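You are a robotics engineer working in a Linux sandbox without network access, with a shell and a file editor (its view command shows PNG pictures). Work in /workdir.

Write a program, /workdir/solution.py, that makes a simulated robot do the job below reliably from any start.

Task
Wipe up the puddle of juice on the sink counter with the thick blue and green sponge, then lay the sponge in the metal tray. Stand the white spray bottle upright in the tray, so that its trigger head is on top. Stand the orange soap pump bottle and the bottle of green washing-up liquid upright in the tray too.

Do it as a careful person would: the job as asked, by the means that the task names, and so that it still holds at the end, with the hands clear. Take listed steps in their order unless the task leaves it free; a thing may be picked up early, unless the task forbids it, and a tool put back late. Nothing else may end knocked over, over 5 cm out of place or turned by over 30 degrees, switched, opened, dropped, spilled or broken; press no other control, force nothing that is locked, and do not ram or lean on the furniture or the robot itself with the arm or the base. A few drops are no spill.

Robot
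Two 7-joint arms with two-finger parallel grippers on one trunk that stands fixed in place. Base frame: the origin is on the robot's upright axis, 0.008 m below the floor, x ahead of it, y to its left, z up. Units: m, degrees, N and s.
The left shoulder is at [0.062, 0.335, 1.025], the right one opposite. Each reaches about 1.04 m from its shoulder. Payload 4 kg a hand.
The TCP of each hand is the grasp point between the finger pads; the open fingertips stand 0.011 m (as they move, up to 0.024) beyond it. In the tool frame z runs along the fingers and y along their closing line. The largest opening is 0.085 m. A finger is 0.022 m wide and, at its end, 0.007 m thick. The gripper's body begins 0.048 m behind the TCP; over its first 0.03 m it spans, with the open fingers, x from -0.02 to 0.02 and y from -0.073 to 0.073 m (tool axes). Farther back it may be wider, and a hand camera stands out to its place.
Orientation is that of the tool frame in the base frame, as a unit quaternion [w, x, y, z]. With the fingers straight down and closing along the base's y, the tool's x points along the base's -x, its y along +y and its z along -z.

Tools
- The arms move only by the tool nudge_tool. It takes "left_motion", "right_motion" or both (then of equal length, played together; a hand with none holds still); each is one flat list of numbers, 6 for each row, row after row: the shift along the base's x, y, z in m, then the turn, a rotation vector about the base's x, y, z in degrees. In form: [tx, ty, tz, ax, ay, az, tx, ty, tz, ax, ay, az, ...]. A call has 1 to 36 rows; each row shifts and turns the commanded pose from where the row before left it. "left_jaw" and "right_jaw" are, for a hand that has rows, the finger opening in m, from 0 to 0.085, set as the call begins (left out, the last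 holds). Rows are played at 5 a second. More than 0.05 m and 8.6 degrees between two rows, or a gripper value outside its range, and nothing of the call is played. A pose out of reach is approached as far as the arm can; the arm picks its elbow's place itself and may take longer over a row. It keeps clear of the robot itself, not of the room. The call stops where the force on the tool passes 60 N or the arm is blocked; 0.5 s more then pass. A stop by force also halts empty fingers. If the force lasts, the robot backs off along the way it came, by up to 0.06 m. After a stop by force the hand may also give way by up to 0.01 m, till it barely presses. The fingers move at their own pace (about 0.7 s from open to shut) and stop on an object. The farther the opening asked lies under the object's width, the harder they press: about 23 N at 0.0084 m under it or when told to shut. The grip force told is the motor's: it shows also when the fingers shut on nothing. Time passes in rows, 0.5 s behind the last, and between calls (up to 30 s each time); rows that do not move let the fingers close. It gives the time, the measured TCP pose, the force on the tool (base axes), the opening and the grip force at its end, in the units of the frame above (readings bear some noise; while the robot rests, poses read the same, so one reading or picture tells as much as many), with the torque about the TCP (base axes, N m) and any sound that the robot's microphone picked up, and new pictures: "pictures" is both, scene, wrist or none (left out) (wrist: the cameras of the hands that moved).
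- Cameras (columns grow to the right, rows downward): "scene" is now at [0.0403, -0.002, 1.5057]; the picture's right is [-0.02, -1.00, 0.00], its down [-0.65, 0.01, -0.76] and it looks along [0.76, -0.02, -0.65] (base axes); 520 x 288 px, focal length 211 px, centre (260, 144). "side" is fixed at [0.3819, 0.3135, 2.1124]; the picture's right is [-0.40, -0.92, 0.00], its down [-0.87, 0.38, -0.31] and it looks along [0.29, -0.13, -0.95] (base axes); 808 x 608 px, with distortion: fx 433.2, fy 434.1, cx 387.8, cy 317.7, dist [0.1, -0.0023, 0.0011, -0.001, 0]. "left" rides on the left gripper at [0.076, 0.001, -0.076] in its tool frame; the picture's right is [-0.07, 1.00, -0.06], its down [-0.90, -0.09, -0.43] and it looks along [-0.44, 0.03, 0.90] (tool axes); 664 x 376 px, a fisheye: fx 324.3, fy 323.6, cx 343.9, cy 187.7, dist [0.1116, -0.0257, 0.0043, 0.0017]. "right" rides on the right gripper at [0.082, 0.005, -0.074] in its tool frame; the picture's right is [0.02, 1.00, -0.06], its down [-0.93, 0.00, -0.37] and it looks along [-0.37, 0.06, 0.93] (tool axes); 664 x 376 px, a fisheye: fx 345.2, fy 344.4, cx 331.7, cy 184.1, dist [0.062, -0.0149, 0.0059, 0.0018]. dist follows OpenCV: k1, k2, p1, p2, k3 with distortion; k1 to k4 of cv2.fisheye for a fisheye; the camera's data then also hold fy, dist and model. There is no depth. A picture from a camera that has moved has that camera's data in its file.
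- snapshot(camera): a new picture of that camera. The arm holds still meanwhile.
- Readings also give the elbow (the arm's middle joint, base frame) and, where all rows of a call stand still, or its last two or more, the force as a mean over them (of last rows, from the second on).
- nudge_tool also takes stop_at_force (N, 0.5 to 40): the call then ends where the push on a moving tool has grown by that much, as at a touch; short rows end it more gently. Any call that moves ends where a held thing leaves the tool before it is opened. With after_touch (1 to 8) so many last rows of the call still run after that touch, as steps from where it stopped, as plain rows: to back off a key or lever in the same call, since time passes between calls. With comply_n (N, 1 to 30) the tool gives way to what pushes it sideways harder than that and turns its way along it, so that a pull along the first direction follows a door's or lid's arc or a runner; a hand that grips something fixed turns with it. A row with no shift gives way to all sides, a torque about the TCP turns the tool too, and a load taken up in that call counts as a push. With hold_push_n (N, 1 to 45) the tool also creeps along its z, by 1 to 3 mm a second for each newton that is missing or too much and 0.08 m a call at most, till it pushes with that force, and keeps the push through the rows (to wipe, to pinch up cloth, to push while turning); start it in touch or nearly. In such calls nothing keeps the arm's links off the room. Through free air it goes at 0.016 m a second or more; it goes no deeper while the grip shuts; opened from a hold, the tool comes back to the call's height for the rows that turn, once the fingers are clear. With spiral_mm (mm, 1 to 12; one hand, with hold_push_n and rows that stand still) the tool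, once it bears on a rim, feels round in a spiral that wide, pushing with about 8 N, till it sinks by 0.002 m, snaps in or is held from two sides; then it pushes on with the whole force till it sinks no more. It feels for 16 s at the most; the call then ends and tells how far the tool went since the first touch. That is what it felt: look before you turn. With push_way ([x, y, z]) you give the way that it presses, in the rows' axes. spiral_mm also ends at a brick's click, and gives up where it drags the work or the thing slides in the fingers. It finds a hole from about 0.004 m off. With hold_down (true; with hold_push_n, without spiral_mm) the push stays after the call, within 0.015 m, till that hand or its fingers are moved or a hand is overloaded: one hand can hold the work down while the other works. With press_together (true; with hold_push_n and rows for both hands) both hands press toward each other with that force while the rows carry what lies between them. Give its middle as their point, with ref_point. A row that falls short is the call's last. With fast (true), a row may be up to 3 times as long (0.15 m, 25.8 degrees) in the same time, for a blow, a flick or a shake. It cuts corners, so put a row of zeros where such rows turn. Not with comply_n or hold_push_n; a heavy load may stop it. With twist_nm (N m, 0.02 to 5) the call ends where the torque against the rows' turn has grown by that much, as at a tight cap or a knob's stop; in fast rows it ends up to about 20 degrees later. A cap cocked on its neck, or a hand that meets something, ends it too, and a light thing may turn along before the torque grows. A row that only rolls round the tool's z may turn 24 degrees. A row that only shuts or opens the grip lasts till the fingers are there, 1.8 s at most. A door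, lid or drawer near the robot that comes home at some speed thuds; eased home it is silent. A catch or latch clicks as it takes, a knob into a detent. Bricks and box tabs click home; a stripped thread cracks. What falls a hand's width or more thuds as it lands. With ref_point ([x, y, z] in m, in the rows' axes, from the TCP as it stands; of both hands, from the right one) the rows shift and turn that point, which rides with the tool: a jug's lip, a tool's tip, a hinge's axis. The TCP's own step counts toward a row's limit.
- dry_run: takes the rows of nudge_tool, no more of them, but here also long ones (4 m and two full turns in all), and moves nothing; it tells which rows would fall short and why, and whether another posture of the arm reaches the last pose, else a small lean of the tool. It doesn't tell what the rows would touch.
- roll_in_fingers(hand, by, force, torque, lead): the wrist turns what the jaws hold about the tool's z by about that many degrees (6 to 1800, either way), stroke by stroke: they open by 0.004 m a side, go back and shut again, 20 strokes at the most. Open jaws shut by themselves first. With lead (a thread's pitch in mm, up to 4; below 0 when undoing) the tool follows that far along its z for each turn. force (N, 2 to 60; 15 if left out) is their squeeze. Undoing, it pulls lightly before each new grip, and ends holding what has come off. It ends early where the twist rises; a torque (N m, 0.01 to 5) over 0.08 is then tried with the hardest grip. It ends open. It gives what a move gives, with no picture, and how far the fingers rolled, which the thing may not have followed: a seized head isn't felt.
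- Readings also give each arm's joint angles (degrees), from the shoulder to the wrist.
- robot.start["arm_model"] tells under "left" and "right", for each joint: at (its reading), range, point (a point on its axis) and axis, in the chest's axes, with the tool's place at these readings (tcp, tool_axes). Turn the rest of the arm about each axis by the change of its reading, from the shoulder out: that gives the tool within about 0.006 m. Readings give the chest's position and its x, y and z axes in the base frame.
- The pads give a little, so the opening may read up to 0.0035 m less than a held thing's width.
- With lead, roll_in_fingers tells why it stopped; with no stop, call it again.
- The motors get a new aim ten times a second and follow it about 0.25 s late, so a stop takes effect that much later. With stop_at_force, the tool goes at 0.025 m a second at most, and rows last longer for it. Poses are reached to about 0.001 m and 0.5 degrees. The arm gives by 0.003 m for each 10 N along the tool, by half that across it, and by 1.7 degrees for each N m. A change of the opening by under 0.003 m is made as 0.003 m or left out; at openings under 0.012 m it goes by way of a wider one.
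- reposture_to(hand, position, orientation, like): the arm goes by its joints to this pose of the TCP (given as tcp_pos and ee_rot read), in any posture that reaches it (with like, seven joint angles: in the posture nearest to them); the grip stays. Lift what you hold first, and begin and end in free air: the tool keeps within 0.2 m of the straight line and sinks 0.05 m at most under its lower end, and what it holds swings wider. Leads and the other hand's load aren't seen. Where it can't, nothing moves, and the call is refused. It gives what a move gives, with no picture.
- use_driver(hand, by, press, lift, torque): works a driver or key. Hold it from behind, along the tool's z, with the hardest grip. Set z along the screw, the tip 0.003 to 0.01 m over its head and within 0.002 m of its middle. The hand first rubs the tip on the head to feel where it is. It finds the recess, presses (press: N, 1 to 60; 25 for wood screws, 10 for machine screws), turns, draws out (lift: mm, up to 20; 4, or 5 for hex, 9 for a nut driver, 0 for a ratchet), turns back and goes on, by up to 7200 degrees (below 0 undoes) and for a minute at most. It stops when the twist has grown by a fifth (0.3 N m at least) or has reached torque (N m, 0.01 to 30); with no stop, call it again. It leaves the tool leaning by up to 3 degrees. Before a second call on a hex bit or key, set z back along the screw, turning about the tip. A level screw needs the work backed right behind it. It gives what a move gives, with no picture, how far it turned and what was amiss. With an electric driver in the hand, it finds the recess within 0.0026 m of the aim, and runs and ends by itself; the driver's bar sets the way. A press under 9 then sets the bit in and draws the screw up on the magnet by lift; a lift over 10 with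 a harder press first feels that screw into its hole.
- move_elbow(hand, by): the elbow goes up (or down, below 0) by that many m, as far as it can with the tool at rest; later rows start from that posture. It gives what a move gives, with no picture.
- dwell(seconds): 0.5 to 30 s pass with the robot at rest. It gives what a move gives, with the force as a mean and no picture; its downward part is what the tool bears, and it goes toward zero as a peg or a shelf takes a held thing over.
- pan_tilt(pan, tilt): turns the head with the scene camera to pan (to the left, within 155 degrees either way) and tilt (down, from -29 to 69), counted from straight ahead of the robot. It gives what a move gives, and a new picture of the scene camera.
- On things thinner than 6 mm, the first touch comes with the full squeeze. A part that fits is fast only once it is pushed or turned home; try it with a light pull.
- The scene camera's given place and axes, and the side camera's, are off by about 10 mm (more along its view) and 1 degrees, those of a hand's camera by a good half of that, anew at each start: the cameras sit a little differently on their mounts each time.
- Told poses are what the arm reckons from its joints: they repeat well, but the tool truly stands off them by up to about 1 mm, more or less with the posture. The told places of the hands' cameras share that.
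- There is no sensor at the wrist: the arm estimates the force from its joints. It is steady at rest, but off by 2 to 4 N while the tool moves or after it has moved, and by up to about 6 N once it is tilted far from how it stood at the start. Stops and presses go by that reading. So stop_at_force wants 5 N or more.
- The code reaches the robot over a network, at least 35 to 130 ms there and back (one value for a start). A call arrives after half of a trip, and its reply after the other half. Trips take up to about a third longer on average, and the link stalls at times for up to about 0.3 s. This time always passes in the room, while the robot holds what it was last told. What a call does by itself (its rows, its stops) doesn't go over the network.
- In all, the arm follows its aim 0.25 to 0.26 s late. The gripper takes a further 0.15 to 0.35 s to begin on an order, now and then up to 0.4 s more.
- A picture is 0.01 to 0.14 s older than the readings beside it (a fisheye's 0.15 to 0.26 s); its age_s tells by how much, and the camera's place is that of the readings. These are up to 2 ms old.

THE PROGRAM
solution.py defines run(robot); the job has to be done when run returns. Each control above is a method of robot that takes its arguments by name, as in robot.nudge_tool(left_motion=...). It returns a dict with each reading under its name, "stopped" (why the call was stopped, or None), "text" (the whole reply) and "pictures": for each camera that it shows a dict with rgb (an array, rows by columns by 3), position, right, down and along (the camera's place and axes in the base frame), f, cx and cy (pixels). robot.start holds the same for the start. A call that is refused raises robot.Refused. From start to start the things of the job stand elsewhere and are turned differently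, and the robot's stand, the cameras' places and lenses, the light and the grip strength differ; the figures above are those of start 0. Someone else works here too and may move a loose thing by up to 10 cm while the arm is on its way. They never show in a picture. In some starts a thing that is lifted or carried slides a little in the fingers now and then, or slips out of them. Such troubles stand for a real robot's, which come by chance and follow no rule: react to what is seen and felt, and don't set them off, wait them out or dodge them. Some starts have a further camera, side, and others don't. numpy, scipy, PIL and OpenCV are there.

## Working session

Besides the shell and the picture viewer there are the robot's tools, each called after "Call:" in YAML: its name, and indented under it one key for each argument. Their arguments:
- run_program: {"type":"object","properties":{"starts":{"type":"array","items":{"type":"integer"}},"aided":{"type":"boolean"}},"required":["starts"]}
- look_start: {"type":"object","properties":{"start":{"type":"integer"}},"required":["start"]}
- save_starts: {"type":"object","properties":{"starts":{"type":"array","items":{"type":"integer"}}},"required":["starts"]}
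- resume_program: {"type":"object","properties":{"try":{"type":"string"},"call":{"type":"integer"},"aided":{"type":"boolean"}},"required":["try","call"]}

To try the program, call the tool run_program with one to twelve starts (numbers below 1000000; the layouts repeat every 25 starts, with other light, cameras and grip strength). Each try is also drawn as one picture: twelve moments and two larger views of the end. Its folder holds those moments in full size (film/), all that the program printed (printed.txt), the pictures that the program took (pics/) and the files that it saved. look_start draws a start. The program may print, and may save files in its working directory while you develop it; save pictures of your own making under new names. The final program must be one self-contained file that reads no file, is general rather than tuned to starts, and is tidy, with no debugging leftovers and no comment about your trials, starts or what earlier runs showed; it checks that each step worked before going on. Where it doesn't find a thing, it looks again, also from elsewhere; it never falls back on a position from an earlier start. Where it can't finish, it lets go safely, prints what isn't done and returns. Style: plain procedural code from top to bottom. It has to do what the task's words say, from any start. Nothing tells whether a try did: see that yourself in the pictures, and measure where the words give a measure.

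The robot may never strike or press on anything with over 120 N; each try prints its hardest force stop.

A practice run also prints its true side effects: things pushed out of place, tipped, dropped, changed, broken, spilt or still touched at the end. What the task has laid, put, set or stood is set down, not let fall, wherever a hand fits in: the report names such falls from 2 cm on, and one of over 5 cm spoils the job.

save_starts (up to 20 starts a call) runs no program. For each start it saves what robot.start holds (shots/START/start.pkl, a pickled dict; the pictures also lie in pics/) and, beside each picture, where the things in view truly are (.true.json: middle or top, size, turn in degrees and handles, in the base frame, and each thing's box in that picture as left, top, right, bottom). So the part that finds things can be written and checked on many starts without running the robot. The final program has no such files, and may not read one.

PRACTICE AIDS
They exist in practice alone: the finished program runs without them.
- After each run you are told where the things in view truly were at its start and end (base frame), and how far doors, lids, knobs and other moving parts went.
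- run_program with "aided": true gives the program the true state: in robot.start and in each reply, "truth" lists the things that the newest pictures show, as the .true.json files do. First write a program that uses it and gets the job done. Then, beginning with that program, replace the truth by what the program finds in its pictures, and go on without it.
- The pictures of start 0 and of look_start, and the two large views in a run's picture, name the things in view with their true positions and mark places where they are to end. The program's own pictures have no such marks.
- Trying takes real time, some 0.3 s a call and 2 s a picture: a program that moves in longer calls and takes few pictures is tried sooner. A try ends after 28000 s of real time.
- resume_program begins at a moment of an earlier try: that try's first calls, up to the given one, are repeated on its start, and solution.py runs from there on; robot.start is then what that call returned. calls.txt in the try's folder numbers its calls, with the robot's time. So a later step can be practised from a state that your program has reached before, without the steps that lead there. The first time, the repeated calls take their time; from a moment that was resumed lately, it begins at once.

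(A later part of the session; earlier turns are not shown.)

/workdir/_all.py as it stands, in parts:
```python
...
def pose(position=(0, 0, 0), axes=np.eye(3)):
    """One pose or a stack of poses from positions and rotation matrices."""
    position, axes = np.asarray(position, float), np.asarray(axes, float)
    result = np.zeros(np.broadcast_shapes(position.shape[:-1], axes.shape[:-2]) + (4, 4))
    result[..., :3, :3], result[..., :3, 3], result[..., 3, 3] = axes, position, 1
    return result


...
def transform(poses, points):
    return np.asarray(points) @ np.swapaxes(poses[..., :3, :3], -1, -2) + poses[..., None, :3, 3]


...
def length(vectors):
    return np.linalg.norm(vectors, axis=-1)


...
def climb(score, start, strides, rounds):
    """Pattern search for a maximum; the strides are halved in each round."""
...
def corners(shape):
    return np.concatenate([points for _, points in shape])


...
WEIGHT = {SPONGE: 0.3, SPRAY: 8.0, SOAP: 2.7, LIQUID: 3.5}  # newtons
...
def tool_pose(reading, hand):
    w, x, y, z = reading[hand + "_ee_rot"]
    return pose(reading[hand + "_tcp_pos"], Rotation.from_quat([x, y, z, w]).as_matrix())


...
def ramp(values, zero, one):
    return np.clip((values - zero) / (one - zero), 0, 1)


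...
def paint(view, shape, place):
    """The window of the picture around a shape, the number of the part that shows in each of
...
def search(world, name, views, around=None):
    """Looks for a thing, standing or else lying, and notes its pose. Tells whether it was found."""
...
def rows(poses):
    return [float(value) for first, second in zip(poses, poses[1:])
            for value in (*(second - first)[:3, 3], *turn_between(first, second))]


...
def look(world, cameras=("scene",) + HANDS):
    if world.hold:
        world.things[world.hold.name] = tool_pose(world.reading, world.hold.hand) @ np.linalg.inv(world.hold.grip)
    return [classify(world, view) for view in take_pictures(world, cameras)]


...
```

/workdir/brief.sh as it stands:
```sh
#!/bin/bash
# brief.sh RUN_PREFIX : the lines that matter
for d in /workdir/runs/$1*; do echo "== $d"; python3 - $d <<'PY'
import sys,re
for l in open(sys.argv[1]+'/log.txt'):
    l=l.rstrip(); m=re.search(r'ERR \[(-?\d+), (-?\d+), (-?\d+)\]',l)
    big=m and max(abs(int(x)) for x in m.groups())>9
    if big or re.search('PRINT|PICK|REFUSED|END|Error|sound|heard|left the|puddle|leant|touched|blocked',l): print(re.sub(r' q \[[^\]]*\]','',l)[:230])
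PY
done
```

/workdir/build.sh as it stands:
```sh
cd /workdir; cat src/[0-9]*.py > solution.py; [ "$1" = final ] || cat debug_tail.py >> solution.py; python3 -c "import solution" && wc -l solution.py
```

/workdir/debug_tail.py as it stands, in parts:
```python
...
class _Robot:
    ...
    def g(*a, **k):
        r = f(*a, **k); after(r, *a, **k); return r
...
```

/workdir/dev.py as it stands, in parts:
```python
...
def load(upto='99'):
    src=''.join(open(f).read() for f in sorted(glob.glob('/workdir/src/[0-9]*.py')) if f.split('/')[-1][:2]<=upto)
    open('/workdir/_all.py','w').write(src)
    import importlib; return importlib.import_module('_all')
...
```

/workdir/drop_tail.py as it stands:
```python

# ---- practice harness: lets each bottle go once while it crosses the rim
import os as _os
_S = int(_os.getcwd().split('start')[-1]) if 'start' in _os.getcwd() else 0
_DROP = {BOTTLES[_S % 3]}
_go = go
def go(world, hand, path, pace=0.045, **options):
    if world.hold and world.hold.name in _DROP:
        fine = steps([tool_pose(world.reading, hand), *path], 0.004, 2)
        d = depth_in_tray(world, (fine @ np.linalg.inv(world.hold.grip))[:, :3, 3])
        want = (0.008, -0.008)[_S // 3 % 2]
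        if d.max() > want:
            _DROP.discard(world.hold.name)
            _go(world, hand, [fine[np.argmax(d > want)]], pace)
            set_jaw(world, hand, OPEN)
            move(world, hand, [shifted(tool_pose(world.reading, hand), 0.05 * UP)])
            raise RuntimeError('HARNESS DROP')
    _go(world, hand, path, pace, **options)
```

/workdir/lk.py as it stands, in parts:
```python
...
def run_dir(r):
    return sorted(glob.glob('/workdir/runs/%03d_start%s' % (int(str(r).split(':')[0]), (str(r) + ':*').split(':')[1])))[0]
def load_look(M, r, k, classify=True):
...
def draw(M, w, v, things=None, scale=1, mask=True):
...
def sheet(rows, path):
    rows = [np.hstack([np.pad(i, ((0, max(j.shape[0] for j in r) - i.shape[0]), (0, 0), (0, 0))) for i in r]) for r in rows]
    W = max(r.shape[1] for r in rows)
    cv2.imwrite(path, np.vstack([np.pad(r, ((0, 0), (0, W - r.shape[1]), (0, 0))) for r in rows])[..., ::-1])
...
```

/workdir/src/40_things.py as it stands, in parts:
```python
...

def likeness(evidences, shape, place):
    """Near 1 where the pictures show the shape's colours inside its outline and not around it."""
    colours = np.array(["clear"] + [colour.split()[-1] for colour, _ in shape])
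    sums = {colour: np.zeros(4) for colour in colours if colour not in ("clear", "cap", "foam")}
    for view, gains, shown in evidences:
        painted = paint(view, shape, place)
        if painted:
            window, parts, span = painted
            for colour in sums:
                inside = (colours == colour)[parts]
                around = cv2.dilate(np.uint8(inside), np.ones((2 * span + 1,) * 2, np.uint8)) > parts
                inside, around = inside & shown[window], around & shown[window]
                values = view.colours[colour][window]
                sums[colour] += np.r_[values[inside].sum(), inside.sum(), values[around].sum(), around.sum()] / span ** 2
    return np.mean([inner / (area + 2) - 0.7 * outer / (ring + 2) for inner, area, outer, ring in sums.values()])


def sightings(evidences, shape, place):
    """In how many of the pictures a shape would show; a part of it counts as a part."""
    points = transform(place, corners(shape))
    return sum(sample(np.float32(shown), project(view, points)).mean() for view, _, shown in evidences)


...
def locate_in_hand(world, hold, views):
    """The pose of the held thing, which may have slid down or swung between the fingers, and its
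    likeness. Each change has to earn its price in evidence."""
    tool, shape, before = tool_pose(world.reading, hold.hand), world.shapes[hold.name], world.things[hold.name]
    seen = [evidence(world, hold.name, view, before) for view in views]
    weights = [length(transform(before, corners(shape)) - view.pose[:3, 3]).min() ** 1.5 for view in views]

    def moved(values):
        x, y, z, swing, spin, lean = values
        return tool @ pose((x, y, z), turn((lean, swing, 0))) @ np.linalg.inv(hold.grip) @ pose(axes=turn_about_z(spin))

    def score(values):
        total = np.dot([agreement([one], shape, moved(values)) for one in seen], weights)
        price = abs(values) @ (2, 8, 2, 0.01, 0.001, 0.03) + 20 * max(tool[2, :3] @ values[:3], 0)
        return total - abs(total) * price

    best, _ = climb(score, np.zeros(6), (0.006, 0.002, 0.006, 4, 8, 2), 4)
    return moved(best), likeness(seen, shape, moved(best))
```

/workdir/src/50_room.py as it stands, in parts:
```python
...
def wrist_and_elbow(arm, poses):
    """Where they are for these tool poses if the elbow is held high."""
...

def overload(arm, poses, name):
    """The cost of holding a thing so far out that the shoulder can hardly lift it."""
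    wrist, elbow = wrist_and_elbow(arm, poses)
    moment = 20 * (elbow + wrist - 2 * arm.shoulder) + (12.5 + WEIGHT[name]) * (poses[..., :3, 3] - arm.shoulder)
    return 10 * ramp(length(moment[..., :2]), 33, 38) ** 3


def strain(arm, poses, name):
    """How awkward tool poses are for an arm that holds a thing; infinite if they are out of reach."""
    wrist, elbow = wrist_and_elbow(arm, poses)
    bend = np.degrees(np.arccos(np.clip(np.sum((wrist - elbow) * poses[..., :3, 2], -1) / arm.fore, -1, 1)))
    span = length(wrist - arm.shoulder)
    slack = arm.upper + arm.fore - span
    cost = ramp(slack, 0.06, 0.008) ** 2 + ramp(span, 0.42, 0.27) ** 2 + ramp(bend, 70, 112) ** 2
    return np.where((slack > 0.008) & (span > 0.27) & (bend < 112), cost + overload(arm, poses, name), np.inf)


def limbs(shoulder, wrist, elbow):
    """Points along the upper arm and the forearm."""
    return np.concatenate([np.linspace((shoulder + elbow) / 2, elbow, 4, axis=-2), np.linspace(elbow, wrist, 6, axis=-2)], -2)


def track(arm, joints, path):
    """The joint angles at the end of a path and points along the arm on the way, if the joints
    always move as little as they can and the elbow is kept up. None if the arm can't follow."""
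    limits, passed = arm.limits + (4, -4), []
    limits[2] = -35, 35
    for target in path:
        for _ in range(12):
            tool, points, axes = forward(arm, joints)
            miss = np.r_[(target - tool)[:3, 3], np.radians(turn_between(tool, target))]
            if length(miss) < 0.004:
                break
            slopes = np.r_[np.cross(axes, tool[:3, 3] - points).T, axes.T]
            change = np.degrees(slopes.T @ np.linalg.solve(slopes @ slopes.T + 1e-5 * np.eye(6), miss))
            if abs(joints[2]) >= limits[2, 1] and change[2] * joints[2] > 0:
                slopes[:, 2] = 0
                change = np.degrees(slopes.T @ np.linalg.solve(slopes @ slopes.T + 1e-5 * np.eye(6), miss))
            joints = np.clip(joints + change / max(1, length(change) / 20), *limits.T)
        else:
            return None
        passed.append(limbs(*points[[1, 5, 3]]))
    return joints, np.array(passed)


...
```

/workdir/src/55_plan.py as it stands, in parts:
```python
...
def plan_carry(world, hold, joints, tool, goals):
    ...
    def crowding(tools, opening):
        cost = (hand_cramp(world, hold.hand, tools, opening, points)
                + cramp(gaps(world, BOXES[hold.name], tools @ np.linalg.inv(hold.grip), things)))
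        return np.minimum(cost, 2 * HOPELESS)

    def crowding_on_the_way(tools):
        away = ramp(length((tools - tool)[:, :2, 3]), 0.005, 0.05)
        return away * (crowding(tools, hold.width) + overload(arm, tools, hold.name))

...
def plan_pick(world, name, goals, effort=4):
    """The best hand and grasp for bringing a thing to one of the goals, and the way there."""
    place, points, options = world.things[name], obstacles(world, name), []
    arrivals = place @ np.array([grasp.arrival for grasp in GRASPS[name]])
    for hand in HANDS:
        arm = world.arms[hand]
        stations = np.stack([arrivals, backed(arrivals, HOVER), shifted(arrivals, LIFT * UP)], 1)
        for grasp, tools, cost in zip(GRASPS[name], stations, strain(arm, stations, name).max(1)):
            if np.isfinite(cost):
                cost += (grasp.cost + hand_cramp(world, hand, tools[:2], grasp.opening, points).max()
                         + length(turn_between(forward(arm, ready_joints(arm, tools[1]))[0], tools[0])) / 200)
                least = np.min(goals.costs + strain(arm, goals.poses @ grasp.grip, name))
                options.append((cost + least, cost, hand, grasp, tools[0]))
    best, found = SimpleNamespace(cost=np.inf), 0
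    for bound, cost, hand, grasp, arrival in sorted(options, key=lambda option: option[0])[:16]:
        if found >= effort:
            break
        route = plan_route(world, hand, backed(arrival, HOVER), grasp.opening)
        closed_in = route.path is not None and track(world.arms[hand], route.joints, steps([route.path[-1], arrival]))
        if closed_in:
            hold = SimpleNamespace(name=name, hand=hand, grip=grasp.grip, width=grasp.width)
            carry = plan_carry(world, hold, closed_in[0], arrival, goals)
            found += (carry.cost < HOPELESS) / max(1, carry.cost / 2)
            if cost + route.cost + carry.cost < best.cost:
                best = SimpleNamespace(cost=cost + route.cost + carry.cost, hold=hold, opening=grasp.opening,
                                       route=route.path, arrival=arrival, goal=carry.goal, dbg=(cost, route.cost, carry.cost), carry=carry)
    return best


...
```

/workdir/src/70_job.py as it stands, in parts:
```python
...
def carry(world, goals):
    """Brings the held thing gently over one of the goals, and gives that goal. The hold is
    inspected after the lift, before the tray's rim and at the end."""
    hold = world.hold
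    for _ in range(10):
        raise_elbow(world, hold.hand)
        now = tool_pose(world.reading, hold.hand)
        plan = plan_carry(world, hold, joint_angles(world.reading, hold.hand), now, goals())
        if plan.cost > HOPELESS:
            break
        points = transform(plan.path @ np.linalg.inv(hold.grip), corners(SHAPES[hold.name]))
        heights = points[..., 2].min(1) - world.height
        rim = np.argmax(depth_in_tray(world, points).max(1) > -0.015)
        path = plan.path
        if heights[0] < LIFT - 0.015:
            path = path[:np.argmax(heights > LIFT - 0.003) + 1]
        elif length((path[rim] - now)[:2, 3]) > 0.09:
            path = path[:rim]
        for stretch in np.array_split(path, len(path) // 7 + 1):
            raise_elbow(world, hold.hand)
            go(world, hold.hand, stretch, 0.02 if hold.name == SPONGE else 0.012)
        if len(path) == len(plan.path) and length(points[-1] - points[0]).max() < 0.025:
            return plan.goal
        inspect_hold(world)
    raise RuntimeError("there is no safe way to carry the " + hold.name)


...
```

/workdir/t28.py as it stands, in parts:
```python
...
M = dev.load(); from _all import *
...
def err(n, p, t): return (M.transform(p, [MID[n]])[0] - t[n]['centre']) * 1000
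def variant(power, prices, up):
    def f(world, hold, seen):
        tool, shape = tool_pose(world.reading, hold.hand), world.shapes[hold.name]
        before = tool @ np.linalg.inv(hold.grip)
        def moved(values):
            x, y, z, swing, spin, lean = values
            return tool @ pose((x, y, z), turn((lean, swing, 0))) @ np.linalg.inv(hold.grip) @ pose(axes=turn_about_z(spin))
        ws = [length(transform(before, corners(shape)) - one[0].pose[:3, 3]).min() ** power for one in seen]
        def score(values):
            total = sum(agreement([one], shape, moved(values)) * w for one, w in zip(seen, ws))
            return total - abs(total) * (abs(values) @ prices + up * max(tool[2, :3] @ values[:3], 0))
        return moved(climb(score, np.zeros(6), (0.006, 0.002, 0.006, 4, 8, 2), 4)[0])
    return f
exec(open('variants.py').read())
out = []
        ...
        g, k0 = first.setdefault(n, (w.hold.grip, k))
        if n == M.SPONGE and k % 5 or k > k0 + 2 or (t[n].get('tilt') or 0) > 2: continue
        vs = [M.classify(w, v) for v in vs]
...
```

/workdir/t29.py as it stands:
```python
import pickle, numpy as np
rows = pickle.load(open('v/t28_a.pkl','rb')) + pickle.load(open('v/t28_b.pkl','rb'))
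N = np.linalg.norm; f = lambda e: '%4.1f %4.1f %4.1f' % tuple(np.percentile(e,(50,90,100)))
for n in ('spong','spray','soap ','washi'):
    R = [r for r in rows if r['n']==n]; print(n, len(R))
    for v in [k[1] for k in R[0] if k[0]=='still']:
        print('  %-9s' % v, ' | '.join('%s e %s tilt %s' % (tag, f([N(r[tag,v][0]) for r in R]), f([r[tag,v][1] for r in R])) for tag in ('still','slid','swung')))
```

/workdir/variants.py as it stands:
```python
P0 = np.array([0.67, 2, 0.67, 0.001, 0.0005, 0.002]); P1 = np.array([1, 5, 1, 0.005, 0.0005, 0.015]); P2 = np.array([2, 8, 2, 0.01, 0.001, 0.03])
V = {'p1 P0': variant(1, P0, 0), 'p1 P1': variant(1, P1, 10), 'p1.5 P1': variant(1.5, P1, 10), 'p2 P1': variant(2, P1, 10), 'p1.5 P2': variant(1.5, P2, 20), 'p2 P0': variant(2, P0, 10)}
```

View /workdir/v/lk.png

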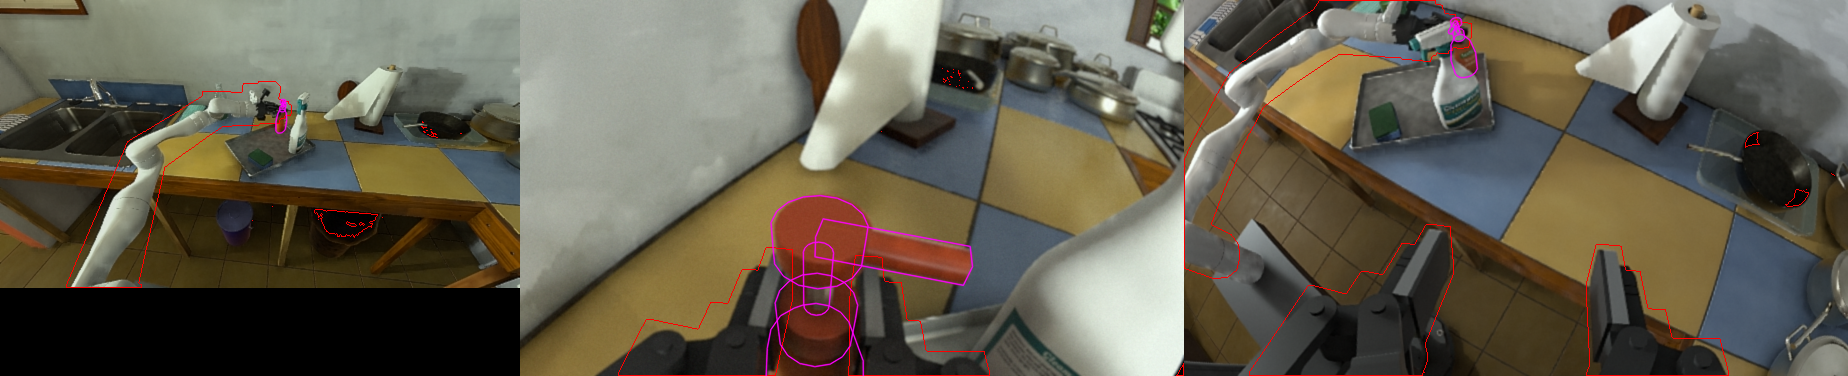

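```bash
cd /workdir && python3 - <<'E'
s=open('t28.py').read()
s=s.replace("def variant(power, prices, up):","def variant(power, prices, up, gate=0):")
s=s.replace("        return moved(climb(score, np.zeros(6), (0.006, 0.002, 0.006, 4, 8, 2), 4)[0])","""        b = climb(score, np.zeros(6), (0.006, 0.002, 0.006, 0, 8, 0), 4)[0]
        if length(b[:3]) >= gate: b = climb(score, np.zeros(6), (0.006, 0.002, 0.006, 4, 8, 2), 4)[0]
        return moved(b)""")
s=s.replace("k > k0 + 2","k > k0 + 3").replace("n == M.SPONGE and k % 5","n == M.SPONGE")
open('t28.py','w').write(s)
open('variants.py','a').write("V = {'now': variant(1.5, P2, 20), 'g4': variant(1.5, P2, 20, 0.004), 'g6': variant(1.5, P2, 20, 0.006), 'p1 g5': variant(1, P2, 20, 0.005)}\n")
E
time (python3 t28.py a 14:12 14:3 12:1 15:13 15:14 15:15 15:16 & python3 t28.py b 14:4 14:7 12:9 15:17 15:18 15:19 15:37; wait); sed -i "s/for n in ('spong',/for n in (/" t29.py; python3 t29.py
```

```text
spray 49
  now       still e  2.3  3.5  6.1 tilt  0.3  1.0  2.6 | slid e  2.7  5.7 15.2 tilt  0.3  1.0  3.1 | swung e  2.6  5.8 10.5 tilt  1.2  4.4  8.1
  g4        still e  2.4  3.5  6.1 tilt  0.3  0.9  3.1 | slid e  2.7  5.7 15.2 tilt  0.3  1.0  3.1 | swung e  2.7  9.5 22.7 tilt  1.4  8.0 12.5
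  g6        still e  2.4  3.5  6.1 tilt  0.3  0.9  3.1 | slid e  2.7  5.7 15.2 tilt  0.3  1.0  3.1 | swung e  2.7 11.4 22.7 tilt  1.4  8.9 12.5
  p1 g5     still e  2.5  4.6  5.9 tilt  0.3  0.9  3.1 | slid e  2.8 11.1 15.6 tilt  0.3  1.0  2.6 | swung e  2.9 16.9 23.0 tilt  1.6 10.8 12.9
soap  37
  now       still e  3.0  7.7 26.4 tilt  0.7  4.0 16.5 | slid e  4.1  9.0 23.9 tilt  0.6  4.2 10.0 | swung e  4.5 11.1 21.8 tilt  2.1  6.5 16.0
  g4        still e  2.6  4.5 26.4 tilt  0.5  3.0 16.5 | slid e  4.1  9.0 23.9 tilt  0.6  4.2 10.0 | swung e  4.8 13.4 21.8 tilt  2.3 10.6 16.0
  g6        still e  2.6  4.5 26.4 tilt  0.5  3.0 16.5 | slid e  4.1  9.0 23.9 tilt  0.6  4.2 10.0 | swung e  8.2 16.3 21.8 tilt  3.5 12.1 16.0
  p1 g5     still e  2.7  4.5  8.1 tilt  0.5  2.1  5.1 | slid e  3.7  7.7 21.2 tilt  0.9  4.1 13.5 | swung e 11.7 17.9 21.3 tilt  7.0 12.4 13.9
washi 53
  now       still e  3.1  5.3  6.6 tilt  0.4  1.8  2.6 | slid e  3.2  5.6 11.3 tilt  0.3  1.7  2.6 | swung e  3.4  6.0 11.9 tilt  2.0  4.4  6.2
  g4        still e  3.2  5.3  6.6 tilt  0.3  1.9  2.6 | slid e  3.2  5.6 11.3 tilt  0.3  1.7  2.6 | swung e  3.4  6.4 21.2 tilt  2.1  4.5 12.1
  g6        still e  3.2  5.3  6.6 tilt  0.3  2.1  2.6 | slid e  3.2  5.6 11.3 tilt  0.3  1.7  2.6 | swung e  3.6  9.2 21.2 tilt  2.2  5.3 13.1
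  p1 g5     still e  2.9  5.6 13.3 tilt  0.3  2.1  2.6 | slid e  4.2  9.0 37.1 tilt  0.4  1.7  2.6 | swung e 13.2 20.5 22.7 tilt 11.0 12.4 14.2
real	1m54.046s
user	3m37.448s
sys	0m0.290s
```

```bash
cd /workdir && cat >> variants.py <<'E'
def centred(seen, shape, place, lo=0.1):
    out = []
    colours = np.array(["none"] + [colour for colour, _ in shape])
    for view, gains, shown in seen:
        painted = paint(view, shape, place); g = dict(gains)
        if painted:
            window, parts, span = painted
            for colour in gains:
                inside = (colours == colour)[parts]
                around = cv2.dilate(np.uint8(inside), np.ones((2 * span + 1,) * 2, np.uint8)) > parts
                mid = np.mean([gains[colour][window][m].sum() / ((m & shown[window]).sum() + 5) for m in (inside, around)])
                g[colour] = gains[colour] - np.float32(np.clip(mid, -1 + 2 * lo, 1 - 2 * lo)) * shown
        out.append((view, g, shown))
    return out
def cv_(fn, lo=0.1): return lambda w, h, seen: fn(w, h, centred(seen, w.shapes[h.name], tool_pose(w.reading, h.hand) @ np.linalg.inv(h.grip), lo))
V = {'c P2': cv_(variant(1.5, P2, 20)), 'c P1': cv_(variant(1.5, P1, 20)), 'c g4': cv_(variant(1.5, P2, 20, 0.004)), 'c p2': cv_(variant(2, P2, 20))}
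E
time (python3 t28.py a 14:12 14:3 12:1 15:13 15:14 15:15 15:16 & python3 t28.py b 14:4 14:7 12:9 15:17 15:18 15:19 15:37; wait); python3 t29.py
```

```text
spray 49
  c P2      still e  2.5  3.6  6.6 tilt  0.3  0.9  2.6 | slid e  2.6  5.0 10.6 tilt  0.3  1.1  3.2 | swung e  2.7  5.5  7.4 tilt  1.2  3.5  4.2
  c P1      still e  2.4  3.6  6.4 tilt  0.3  1.0  2.1 | slid e  2.6  4.6 12.1 tilt  0.3  1.2  3.2 | swung e  2.9  5.6  7.4 tilt  1.0  2.4  7.6
  c g4      still e  2.5  3.6  6.6 tilt  0.3  0.9  3.1 | slid e  2.6  5.0 10.9 tilt  0.3  1.1  3.2 | swung e  2.7  5.8 22.3 tilt  1.3  3.9 12.5
  c p2      still e  2.4  4.2  6.6 tilt  0.3  0.9  2.6 | slid e  2.6  5.6 14.1 tilt  0.3  0.9  2.1 | swung e  2.9  6.9 12.5 tilt  1.8  6.7  9.7
soap  37
  c P2      still e  2.3  3.7  9.1 tilt  0.7  2.1  5.1 | slid e  3.4  6.2 10.7 tilt  0.5  2.0  5.1 | swung e  3.7 10.3 21.7 tilt  2.5  7.0 10.3
  c P1      still e  2.3  3.7  6.6 tilt  0.9  2.1  5.1 | slid e  3.4  8.1 11.2 tilt  0.5  1.9  5.1 | swung e  3.6  8.6 13.1 tilt  2.1  5.3  8.1
  c g4      still e  2.4  3.7  9.1 tilt  0.5  2.0  5.1 | slid e  3.4  6.2 10.7 tilt  0.5  2.0  5.1 | swung e  4.0 14.0 21.7 tilt  2.8 10.7 15.0
  c p2      still e  2.3  3.9  7.3 tilt  0.4  2.0  5.1 | slid e  4.2  9.2 11.3 tilt  0.5  2.0  5.1 | swung e  3.6  8.0 12.4 tilt  4.1  8.1 10.2
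washi 53
  c P2      still e  3.1  5.5  6.6 tilt  0.3  1.9  2.6 | slid e  3.2  6.4 11.3 tilt  0.4  1.8  2.6 | swung e  4.1  8.1 15.0 tilt  2.2  7.5  8.6
  c P1      still e  3.0  5.9  8.4 tilt  0.4  2.0  2.6 | slid e  3.2  5.7 11.3 tilt  0.7  1.9  2.7 | swung e  4.3  7.1 15.1 tilt  1.7  6.9  8.6
  c g4      still e  3.2  5.5  6.6 tilt  0.3  2.1  2.6 | slid e  3.2  6.4 11.3 tilt  0.4  1.8  2.6 | swung e  4.1  8.5 20.8 tilt  2.2  7.9 12.1
  c p2      still e  3.1  5.2  7.3 tilt  0.4  1.8  2.6 | slid e  3.3  5.8 12.1 tilt  0.4  1.9  2.6 | swung e  4.7  8.6 16.9 tilt  4.9  8.2  8.9
real	2m2.964s
user	3m56.784s
sys	0m0.331s
```

```bash
cd /workdir && python3 - <<'E'
p='src/40_things.py'; s=open(p).read()
i=s.index('def likeness'); j=s.index('def sightings')
s=s[:i]+'''def colour_sums(view, shown, shape, place, colour):
    """The amount of a colour and the area, in square centimetres, where a shape would show that
    colour; then the same for a band around it."""
    painted = paint(view, shape, place)
    if not painted:
        return np.zeros((2, 2))
    window, parts, span = painted
    inside = np.array([False] + [own.endswith(colour) for own, _ in shape])[parts]
    around = cv2.dilate(np.uint8(inside), np.ones((2 * span + 1,) * 2, np.uint8)) > parts
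    patches = [view.colours[colour][window][patch & shown[window]] for patch in (inside, around)]
    return np.array([(patch.sum(), len(patch)) for patch in patches]) / span ** 2


def likeness(evidences, shape, place):
    """Near 1 where the pictures show the shape's colours inside its outline and not around it."""
    contrasts = []
    for colour in {colour.split()[-1] for colour, _ in shape} - {"clear", "cap", "foam"}:
        amounts, areas = sum(colour_sums(view, shown, shape, place, colour) for view, _, shown in evidences).T
        contrasts.append(amounts / (areas + 2) @ (1, -0.7))
    return np.mean(contrasts)


'''+s[j:]
s=s.replace('''    weights = [length(transform(before, corners(shape)) - view.pose[:3, 3]).min() ** 1.5 for view in views]
''','''    weights = [length(transform(before, corners(shape)) - view.pose[:3, 3]).min() ** 1.5 for view in views]
    for view, gains, shown in seen:
        for colour in gains:  # evidence counts from midway between the thing and its background
            amounts, areas = colour_sums(view, shown, shape, before, colour).T
            gains[colour] -= np.clip(np.mean((2 * amounts - areas) / (areas + 0.5)), -0.8, 0.8) * shown
''').replace("(2, 8, 2, 0.01, 0.001, 0.03)","(1, 5, 1, 0.006, 0.0005, 0.018)")
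open(p,'w').write(s)

p='src/50_room.py'; s=open(p).read()
i=s.index('def overload'); j=s.index('def limbs')
s=s[:i]+'''def strain(arm, poses, name):
    """How awkward tool poses are for an arm that holds a thing: nearly stretched or folded, the wrist
    straight or sharply bent, or too great a load on the shoulder. Infinite if they are out of reach."""
    wrist, elbow = wrist_and_elbow(arm, poses)
    bend = np.degrees(np.arccos(np.clip(np.sum((wrist - elbow) * poses[..., :3, 2], -1) / arm.fore, -1, 1)))
    span = length(wrist - arm.shoulder)
    slack = arm.upper + arm.fore - span
    moment = 20 * (elbow + wrist - 2 * arm.shoulder) + (12.5 + WEIGHT[name]) * (poses[..., :3, 3] - arm.shoulder)
    cost = (ramp(slack, 0.06, 0.008) ** 2 + ramp(span, 0.42, 0.27) ** 2 + ramp(bend, 70, 112) ** 2
            + ramp(bend, 22, 5) ** 2 + 10 * ramp(length(moment[..., :2]), 33, 38) ** 3)
    return np.where((slack > 0.008) & (span > 0.27) & (bend < 112), cost, np.inf)


'''+s[j:]
s=s.replace('''    limits[2] = -35, 35
''','''    if abs(joints[2]) < 55:
        limits[2] = -35, 35
''')
open(p,'w').write(s)
p='src/55_plan.py'; s=open(p).read()
s=s.replace("(crowding(tools, hold.width) + overload(arm, tools, hold.name))","(crowding(tools, hold.width) + np.minimum(strain(arm, tools, hold.name), 10) / 2)")
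s=s.replace(", dbg=(cost, route.cost, carry.cost), carry=carry)",")")
open(p,'w').write(s)
p='src/70_job.py'; s=open(p).read()
s=s.replace("len(path) // 7 + 1","len(path) // 5 + 1")
open(p,'w').write(s)
E
grep -n overload src/*; cat t16.py; cat par.sh
```

```text
from dev import *; M=load(); from _all import *
W=pickle.load(open('worlds.pkl','rb')); S=list(map(int,sys.argv[1:]))
def desc(p):
    if not np.isfinite(p.cost): return 'NONE'
    g=p.hold.grip; return '%s %s az%4.0f p%2.0f h%.3f %.1f(%.1f %.1f %.1f)'%(p.hold.name[:4],p.hold.hand[0],heading_of(g[:3,2]+g[:3,0]*1e-3),np.degrees(np.arcsin(-g[2,2])),g[2,3],p.cost,*p.dbg)
for s,o in surveys():
    if s not in S: continue
    w=W[s]; w.reading=o[2]; t=time.time(); line=f'{s:2d}'
    left=[SPONGE,SPRAY,SOAP,LIQUID]
    while left:
        names=left[:1] if len(left)>2 else left
        try: n,c=choose_corner(w,names,left if len(left)<4 else [SPRAY])
        except RuntimeError as e: line+=' | FAIL '+names[0]; left.remove(names[0]); continue
        p=plan_pick(w,n,tray_goals(w,n,[c])); w.things[n]=p.goal; left.remove(n); line+=' | '+desc(p)
    print(line,round(time.time()-t),flush=True)
export OMP_NUM_THREADS=1 OPENBLAS_NUM_THREADS=1
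python3 $1 0 1 2 3 4 5 6 7 8 > /tmp/a 2>&1 & python3 $1 9 10 11 13 14 15 16 18 19 > /tmp/b 2>&1; wait; cat /tmp/a /tmp/b
```

```bash
cd /workdir && sed -i "s/ %.1f(%.1f %.1f %.1f)'/ %.1f'/; s/,p.cost,\*p.dbg)/,p.cost)/" t16.py && time bash par.sh t16.py; bash build.sh && cat drop_tail.py >> solution.py
```

```text
 0 | spon l az   0 p70 h0.032 1.9 | spra r az -45 p 8 h0.197 2.2 | soap l az -82 p32 h0.134 2.2 | wash l az -30 p22 h0.193 1.4 18
 1 | spon r az   0 p60 h0.031 1.7 | spra r az 180 p60 h0.259 2.6 | soap r az -97 p32 h0.134 1.3 | wash r az-135 p35 h0.195 1.8 3
 2 | spon l az   0 p70 h0.032 1.6 | spra l az 180 p40 h0.259 1.5 | soap r az 143 p20 h0.133 1.3 | wash l az -30 p22 h0.193 1.7 7
 3 | spon l az   0 p80 h0.032 2.2 | spra r az   0 p50 h0.258 1.3 | soap l az  23 p12 h0.132 1.8 | wash l az -60 p50 h0.196 1.0 4
 4 | spon l az 180 p60 h0.031 2.4 | spra r az 180 p50 h0.258 1.1 | soap l az-142 p32 h0.134 1.5 | wash l az -90 p35 h0.195 1.4 7
 5 | spon l az 180 p70 h0.032 2.4 | spra r az   0 p50 h0.258 1.0 | soap l az 158 p12 h0.132 2.0 | wash l az -75 p50 h0.196 1.0 6
 6 | spon r az 180 p60 h0.031 2.2 | spra r az  45 p 8 h0.197 2.7 | soap r az  38 p12 h0.132 1.9 | wash r az  30 p22 h0.193 2.6 13
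 7 | spon l az   0 p70 h0.032 2.3 | spra r az 180 p30 h0.258 2.2 | soap r az -67 p20 h0.133 2.0 | wash l az   0 p12 h0.192 2.0 4
 8 | spon l az   0 p80 h0.032 1.7 | spra r az -30 p 8 h0.198 2.0 | soap r az -82 p20 h0.133 2.0 | wash l az -45 p35 h0.195 1.2 10
 9 | spon l az   0 p60 h0.031 1.9 | spra r az  45 p 8 h0.197 2.3 | soap r az 173 p20 h0.133 1.4 | wash l az -90 p50 h0.196 2.2 9
10 | spon l az 180 p70 h0.032 3.1 | spra r az 180 p50 h0.258 1.4 | soap l az -82 p12 h0.132 4.3 | wash l az -15 p35 h0.195 1.3 7
11 | spon l az   0 p60 h0.031 2.4 | spra r az   0 p60 h0.259 1.9 | soap r az  68 p12 h0.132 2.7 | wash r az -30 p35 h0.195 1.1 11
13 | spon l az   0 p60 h0.031 2.2 | spra r az 180 p50 h0.258 1.1 | soap l az-142 p32 h0.134 1.6 | wash l az  15 p35 h0.195 1.2 4
14 | spon l az 180 p70 h0.032 2.3 | spra r az   0 p50 h0.258 1.9 | soap r az 143 p20 h0.133 1.8 | wash l az -30 p35 h0.195 1.4 11
15 | spon l az   0 p60 h0.031 2.0 | spra r az   0 p50 h0.258 0.8 | wash l az -15 p12 h0.192 1.8 | soap l az -37 p20 h0.133 1.3 8
16 | spon l az 180 p70 h0.032 2.3 | spra r az 180 p20 h0.257 1.7 | soap l az -22 p12 h0.132 3.8 | wash l az  30 p35 h0.195 1.3 6
18 | spon l az 180 p80 h0.032 2.0 | spra r az 180 p30 h0.258 1.3 | soap l az -52 p32 h0.134 2.0 | wash l az-135 p35 h0.195 1.4 7
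19 | spon l az   0 p60 h0.031 1.6 | spra r az 180 p50 h0.258 3.5 | soap l az  -7 p12 h0.132 1.5 | wash l az 180 p22 h0.193 1.5 14
1521 solution.py
real	1m16.485s
user	2m27.525s
sys	0m0.235s
```

Call:
run_program:
  starts: [0,1,2,3,4,5]
  aided: true

```text
start 0: the program ran to its end; ended at 422 s after 233 calls; force stops 0; side effects: spray cleaner tipped; spray cleaner on the floor; spray cleaner was dropped, not set down; picture: runs/016_start0/film.png
truly, at the start (base frame, m): sponge middle [0.519, 0.515, 0.944]; baking tray middle [0.66, -0.072, 0.94], turned -138.0 degrees; spray bottle middle [0.71, -0.466, 1.062], turned -96.0 degrees; hand soap bottle middle [0.942, 0.123, 0.997], turned 60.0 degrees; washing-up liquid bottle middle [0.966, 0.368, 1.029], turned -132.0 degrees
truly, at the end (base frame, m): sponge middle [0.549, -0.102, 0.949]; baking tray middle [0.66, -0.072, 0.94], turned -138.0 degrees; spray bottle middle [0.461, -0.638, 0.035], turned 12.0 degrees; hand soap bottle middle [0.692, 0.049, 1.001], turned 67.0 degrees; washing-up liquid bottle middle [0.785, -0.057, 1.033], turned -144.0 degrees
truly, parts that move: spray bottle trigger turns from 0 (shut) to 20 (open) degrees: -0 at the start, -0 to -0 on the way, -0 at the end; hand soap pump slides from 0 (shut) to 12 (open) mm: -0 at the start, -0 to -0 on the way, -0 at the end; hanging paper towel turns from 0 (shut) to 50 (open) degrees: -0 at the start, -0 to -0 on the way, -0 at the end
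Trouble: HARNESS DROP
Not done: the spray bottle isn't in the tray as asked.

start 1: the program ran to its end; ended at 407 s after 251 calls; force stops 0; side effects: none; picture: runs/016_start1/film.png
truly, at the start (base frame, m): sponge middle [0.74, 0.042, 0.929]; baking tray middle [0.494, -0.377, 0.924], turned 128.0 degrees; spray bottle middle [0.231, -0.588, 1.046], turned -8.0 degrees; hand soap bottle middle [0.811, -0.472, 0.981], turned 99.0 degrees; washing-up liquid bottle middle [0.824, -0.611, 1.013], turned -90.0 degrees; spray bottle trigger middle [0.195, -0.583, 1.137], turned to -0.0 degrees (shut 0.0, open 20.0)
truly, at the end (base frame, m): sponge middle [0.491, -0.27, 0.949]; baking tray middle [0.494, -0.376, 0.924], turned 128.0 degrees; spray bottle middle [0.407, -0.381, 1.051], turned -23.0 degrees; hand soap bottle middle [0.615, -0.418, 0.985], turned -56.0 degrees; washing-up liquid bottle middle [0.491, -0.508, 1.017], turned -30.0 degrees; spray bottle trigger middle [0.374, -0.367, 1.141], turned to -0.0 degrees (shut 0.0, open 20.0); washing-up liquid cap middle [0.491, -0.508, 1.11], turned -30.0 degrees
truly, parts that move: spray bottle trigger turns from 0 (shut) to 20 (open) degrees: -0 at the start, -0 to -0 on the way, -0 at the end; hand soap pump slides from 0 (shut) to 12 (open) mm: -0 at the start, -0 to -0 on the way, -0 at the end; hanging paper towel turns from 0 (shut) to 50 (open) degrees: -0 at the start, -0 to -0 on the way, -0 at the end
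Trouble: HARNESS DROP
Not done: the sponge isn't in the tray as asked.

start 2: the program ran to its end; ended at 261 s after 192 calls; force stops 0; side effects: dish soap tipped; dish soap was dropped, not set down; picture: runs/016_start2/film.png
truly, at the start (base frame, m): sponge middle [0.577, 0.483, 0.942]; baking tray middle [0.667, 0.1, 0.937], turned 178.0 degrees; spray bottle middle [0.508, -0.326, 1.06], turned -62.0 degrees; hand soap bottle middle [0.923, -0.185, 0.994], turned -112.0 degrees; washing-up liquid bottle middle [0.963, 0.101, 1.027], turned -149.0 degrees; spray bottle trigger middle [0.491, -0.293, 1.151], turned to -0.0 degrees (shut 0.0, open 20.0)
truly, at the end (base frame, m): sponge middle [0.56, 0.145, 0.945]; baking tray middle [0.666, 0.101, 0.937], turned 178.0 degrees; spray bottle middle [0.559, 0.032, 1.064], turned -15.0 degrees; hand soap bottle middle [0.786, 0.025, 0.998], turned -82.0 degrees; washing-up liquid bottle middle [0.696, 0.178, 0.955], turned -91.0 degrees
truly, parts that move: spray bottle trigger turns from 0 (shut) to 20 (open) degrees: -0 at the start, -0 to -0 on the way, -0 at the end; hand soap pump slides from 0 (shut) to 12 (open) mm: -0 at the start, -0 to -0 on the way, -0 at the end; hanging paper towel turns from 0 (shut) to 50 (open) degrees: -0 at the start, -0 to -0 on the way, -0 at the end
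Trouble: HARNESS DROP
Trouble: there is no safe way to take the washing-up liquid
Trouble: there is no safe way to take the washing-up liquid
Trouble: there is no safe way to take the washing-up liquid
Trouble: there is no safe way to take the washing-up liquid
Trouble: there is no safe way to take the washing-up liquid
Trouble: there is no safe way to take the washing-up liquid
Trouble: there is no safe way to take the washing-up liquid
Trouble: there is no safe way to take the washing-up liquid
Not done: the washing-up liquid isn't in the tray as asked.

start 3: the program ran to its end; ended at 340 s after 247 calls; force stops 0; side effects: none; picture: runs/016_start3/film.png
truly, at the start (base frame, m): sponge middle [0.519, 0.536, 0.944]; baking tray middle [0.61, -0.058, 0.941], turned 134.0 degrees; spray bottle middle [0.614, -0.513, 1.062], turned 130.0 degrees; hand soap bottle middle [0.941, 0.174, 0.996], turned -52.0 degrees; washing-up liquid bottle middle [0.747, 0.343, 1.029], turned -109.0 degrees
truly, at the end (base frame, m): sponge middle [0.483, -0.008, 0.949]; baking tray middle [0.61, -0.058, 0.941], turned 134.0 degrees; spray bottle middle [0.658, -0.206, 1.067], turned -139.0 degrees; hand soap bottle middle [0.773, -0.099, 1.001], turned -91.0 degrees; washing-up liquid bottle middle [0.565, 0.093, 1.034], turned -118.0 degrees
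truly, parts that move: spray bottle trigger turns from 0 (shut) to 20 (open) degrees: -0 at the start, -0 to -0 on the way, -0 at the end; hand soap pump slides from 0 (shut) to 12 (open) mm: -0 at the start, -0 to -0 on the way, -0 at the end; hanging paper towel turns from 0 (shut) to 50 (open) degrees: -0 at the start, -0 to -0 on the way, -0 at the end; front left burner knob turns from 0 (shut) to -160 (open) degrees: 0 at the start, 0 to 0 on the way, 0 at the end
Trouble: there is no safe way to carry the sponge
Trouble: HARNESS DROP
Done.

start 4: the program ran to its end; ended at 227 s after 190 calls; force stops 0; side effects: hand soap tipped; hand soap was dropped, not set down; hand soap bottle was let fall 8 cm into its place; picture: runs/016_start4/film.png
truly, at the start (base frame, m): sponge middle [0.768, 0.444, 0.935]; baking tray middle [0.598, 0.031, 0.931], turned 96.0 degrees; spray bottle middle [0.606, -0.343, 1.053], turned -28.0 degrees; hand soap bottle middle [0.791, 0.171, 0.987], turned 103.0 degrees; washing-up liquid bottle middle [0.912, 0.167, 1.02], turned 86.0 degrees; spray bottle trigger middle [0.573, -0.326, 1.143], turned to -0.0 degrees (shut 0.0, open 20.0)
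truly, at the end (base frame, m): sponge middle [0.531, 0.119, 0.939]; baking tray middle [0.598, 0.031, 0.931], turned 96.0 degrees; spray bottle middle [0.556, -0.092, 1.058], turned -11.0 degrees; hand soap bottle middle [0.836, 0.086, 0.942], turned 103.0 degrees; washing-up liquid bottle middle [0.651, 0.161, 1.024], turned 36.0 degrees
truly, parts that move: spray bottle trigger turns from 0 (shut) to 20 (open) degrees: -0 at the start, -0 to -0 on the way, -0 at the end; hand soap pump slides from 0 (shut) to 12 (open) mm: -0 at the start, -0 to -0 on the way, -0 at the end; hanging paper towel turns from 0 (shut) to 50 (open) degrees: -0 at the start, -0 to -0 on the way, -0 at the end
Trouble: HARNESS DROP
Trouble: there is no safe way to take the soap bottle
Trouble: there is no safe way to take the soap bottle
Trouble: there is no safe way to take the soap bottle
Trouble: there is no safe way to take the soap bottle
Trouble: there is no safe way to take the soap bottle
Trouble: there is no safe way to take the soap bottle
Trouble: there is no safe way to take the soap bottle
Trouble: there is no safe way to take the soap bottle
Not done: the soap bottle isn't in the tray as asked.

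start 5: the program ran to its end; ended at 241 s after 195 calls; force stops 0; side effects: dish soap tipped; dish soap was dropped, not set down; picture: runs/016_start5/film.png
truly, at the start (base frame, m): sponge middle [0.627, 0.445, 0.929]; baking tray middle [0.691, -0.042, 0.926], turned -152.0 degrees; spray bottle middle [0.73, -0.549, 1.047], turned 166.0 degrees; hand soap bottle middle [0.986, 0.096, 0.981], turned 170.0 degrees; washing-up liquid bottle middle [0.814, 0.367, 1.014], turned -92.0 degrees
truly, at the end (base frame, m): sponge middle [0.553, -0.054, 0.934]; baking tray middle [0.691, -0.042, 0.926], turned -152.0 degrees; spray bottle middle [0.617, -0.168, 1.052], turned 176.0 degrees; hand soap bottle middle [0.856, -0.051, 0.986], turned 161.0 degrees; washing-up liquid bottle middle [0.684, 0.274, 0.938], turned -146.0 degrees
truly, parts that move: hand soap pump slides from 0 (shut) to 12 (open) mm: -0 at the start, -0 to -0 on the way, -0 at the end; spray bottle trigger turns from 0 (shut) to 20 (open) degrees: -0 at the start, -0 to -0 on the way, -0 at the end; hanging paper towel turns from 0 (shut) to 50 (open) degrees: -0 at the start, -0 to -0 on the way, -0 at the end
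Trouble: HARNESS DROP
Trouble: there is no safe way to take the washing-up liquid
Trouble: there is no safe way to take the washing-up liquid
Trouble: there is no safe way to take the washing-up liquid
Trouble: there is no safe way to take the washing-up liquid
Trouble: there is no safe way to take the washing-up liquid
Trouble: there is no safe way to take the washing-up liquid
Trouble: there is no safe way to take the washing-up liquid
Trouble: there is no safe way to take the washing-up liquid
Not done: the washing-up liquid isn't in the tray as asked.
```

```bash
cd /workdir && cat > t31.py <<'E'
import sys, glob, re, numpy as np, dev, lk
M = dev.load(); rows = []
for r in sys.argv[1:]:
    k = max(int(re.search(r'look(\d+)', f).group(1)) for f in glob.glob(lk.run_dir(r) + '/look*.pkl'))
    w, vs, t = lk.load_look(M, r, k)
    rows.append([lk.draw(M, w, v, mask=False)[:300] for v in vs[1:]])
lk.sheet(rows, 'v/lk.png')
E
python3 t31.py 16:1 16:2 16:4 16:5; ./brief.sh 016_start1 | cut -c1-180;  ./brief.sh 016_start3 | cut -c1-180
```

```text
== /workdir/runs/016_start1
  36.6   puddle ([0.712, -0.184, 0.91], 'q 0.92 tint 0.075')
  36.6 PICK sponge right az 0 pitch 60 h 0.031 skew 0 cost 0.9
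 109.8 PICK spray bottle right az 180 pitch 60 h 0.259 skew 0 cost 2.6
 159.3   reloc True sponge at [0.467, -0.284, 0.923] yaw 89 tilt 6 ERR [2, -6, -10]
 159.3 PICK soap bottle right az -142 pitch 32 h 0.134 skew 0 cost 1.2
 168.1   reloc True sponge at [0.467, -0.284, 0.923] yaw 89 tilt 6 ERR [2, -6, -10]
 170.6   reloc True sponge at [0.467, -0.284, 0.923] yaw 89 tilt 6 ERR [2, -6, -10]
 177.9   reloc True sponge at [0.467, -0.284, 0.923] yaw 89 tilt 6 ERR [2, -6, -10]
 181.1   reloc True sponge at [0.467, -0.284, 0.923] yaw 89 tilt 6 ERR [2, -6, -10]
 188.4 PRINT Trouble: HARNESS DROP
 199.0   find  soap b at [0.845, -0.619, 0.979] yaw -40 tilt 0 ERR [320, -260, 42] dyaw -50 truetilt 95 q 0.00
 199.0 PICK soap bottle right az 98 pitch 12 h 0.132 skew 0 cost 12.2
 242.7   find  sponge at [0.558, -0.496, 0.93] yaw -78 tilt 0 ERR [67, -226, -19] q 0.01
 242.7   reloc False sponge at [0.451, -0.271, 0.923] yaw 93 tilt 6 ERR [-40, -1, -26]
 246.5   find  sponge at [0.52, -0.221, 0.926] yaw 92 tilt 0 ERR [29, 49, -23] q 0.06
 246.5   find {'upset': True} sponge at [0.435, -0.422, 0.93] yaw 98 tilt 0 ERR [-56, -152, -19] q 0.00
 246.5   reloc False sponge at [0.451, -0.271, 0.923] yaw 93 tilt 6 ERR [-40, -1, -26]
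 253.5   find  sponge at [0.462, -0.103, 0.926] yaw 102 tilt 0 ERR [-29, 167, -23] q 0.03
 253.5   find {'upset': True} sponge at [0.299, -0.502, 0.926] yaw 110 tilt 0 ERR [-192, -232, -23] q 0.00
 253.5   reloc False sponge at [0.451, -0.271, 0.923] yaw 93 tilt 6 ERR [-40, -1, -26]
 263.6   find  sponge at [0.51, -0.255, 0.93] yaw 10 tilt 0 ERR [19, 15, -19] q 0.02
 263.6   reloc False sponge at [0.451, -0.271, 0.923] yaw 93 tilt 6 ERR [-40, -1, -26]
 263.6   find  sponge at [0.846, -0.606, 0.926] yaw 180 tilt 0 ERR [355, -336, -23] q 0.00
 263.6   find {'upset': True} sponge at [0.849, -0.595, 0.94] yaw -38 tilt 90 ERR [358, -325, -9] q 0.00
 281.6   find  sponge at [0.52, -0.253, 0.93] yaw 106 tilt 0 ERR [29, 17, -19] q 0.04
 281.6   reloc False sponge at [0.451, -0.271, 0.923] yaw 93 tilt 6 ERR [-40, -1, -26]
 281.6   find  sponge at [0.854, -0.617, 0.926] yaw -20 tilt 0 ERR [363, -347, -23] q 0.00
 281.6   find {'upset': True} sponge at [0.854, -0.617, 0.926] yaw -20 tilt 0 ERR [363, -347, -23] q 0.00
 281.6 #179 reposture_to REFUSED it found no way there; nothing moved
 285.9 #181 reposture_to REFUSED it found no way there; nothing moved
 294.9   find  sponge at [0.411, -0.383, 0.93] yaw -29 tilt 0 ERR [-80, -113, -19] q -0.00
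 294.9   reloc False sponge at [0.451, -0.271, 0.923] yaw 93 tilt 6 ERR [-40, -1, -26]
 294.9   find  sponge at [0.852, -0.607, 0.926] yaw -17 tilt 0 ERR [361, -337, -23] q 0.00
 294.9   find {'upset': True} sponge at [0.852, -0.607, 0.926] yaw -17 tilt 0 ERR [361, -337, -23] q 0.00
 310.5   find  sponge at [0.517, -0.25, 0.93] yaw -80 tilt 0 ERR [26, 20, -19] q 0.07
 310.5   reloc False sponge at [0.451, -0.271, 0.923] yaw 93 tilt 6 ERR [-40, -1, -26]
 310.5   find  sponge at [0.85, -0.614, 0.926] yaw -2 tilt 0 ERR [359, -344, -23] q -0.00
 310.5   find {'upset': True} sponge at [0.85, -0.614, 0.926] yaw -2 tilt 0 ERR [359, -344, -23] q -0.00
 310.5 PICK washing-up liquid right az -135 pitch 35 h 0.195 skew 0 cost 1.9
 362.5   find  sponge at [0.221, -0.911, 0.926] yaw 40 tilt 0 ERR [-270, -641, -23] q 0.00
 362.5   find {'upset': True} sponge at [0.412, -0.39, 0.93] yaw -40 tilt 180 ERR [-79, -120, -19] q -0.00
 380.0   find  sponge at [0.062, -0.881, 0.926] yaw -70 tilt 0 ERR [-429, -611, -23] q 0.00
 380.0 #238 reposture_to REFUSED it found no way there; nothing moved
 383.7 #240 reposture_to REFUSED it found no way there; nothing moved
 392.6   find  sponge at [-0.064, -1.097, 0.926] yaw 70 tilt 0 ERR [-555, -827, -23] q 0.00
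 407.1   find  sponge at [0.047, -0.866, 0.926] yaw 170 tilt 0 ERR [-444, -596, -23] q 0.00
 407.1 PRINT Not done: the sponge isn't in the tray as asked.
 407.1 END real 858 s cpu 46 s
== /workdir/runs/016_start3
  31.7   puddle ([0.635, 0.347, 0.926], 'q 0.87 tint 0.063')
  31.7 PICK sponge left az 0 pitch 90 h 0.032 skew 0 cost 3.4
  78.5 PRINT Trouble: there is no safe way to carry the sponge
 100.3 PICK sponge left az 180 pitch 60 h 0.031 skew 0 cost 2.0
 119.3   reloc True washin at [0.761, 0.342, 1.027] yaw 111 tilt 0 ERR [14, -1, -2] dyaw 40 truetilt 0
 146.0 PICK spray bottle right az 0 pitch 50 h 0.258 skew 0 cost 1.2
 176.4 PRINT Trouble: HARNESS DROP
 184.9   find  spray  at [0.971, -0.448, 1.061] yaw -70 tilt 0 ERR [460, 13, 106] dyaw -29 truetilt 91 q 0.11
 184.9 PICK spray bottle right az -75 pitch 10 h 0.186 skew 0 cost 3.0
 246.1 PICK soap bottle left az 38 pitch 12 h 0.132 skew 0 cost 1.7
 283.7   find  spray  at [0.649, -0.217, 1.065] yaw 50 tilt 0 ERR [-9, -10, -1] dyaw 9 truetilt 0 q 0.22
 283.7   find {'upset': True} spray  at [0.974, -0.467, 0.955] yaw 176 tilt 90 ERR [316, -260, -111] dyaw -45 truetilt 0 q 0.23
 297.7 PICK washing-up liquid left az -75 pitch 50 h 0.196 skew 0 cost 1.0
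 339.5 PRINT Done.
 339.5 END real 783 s cpu 35 s
```

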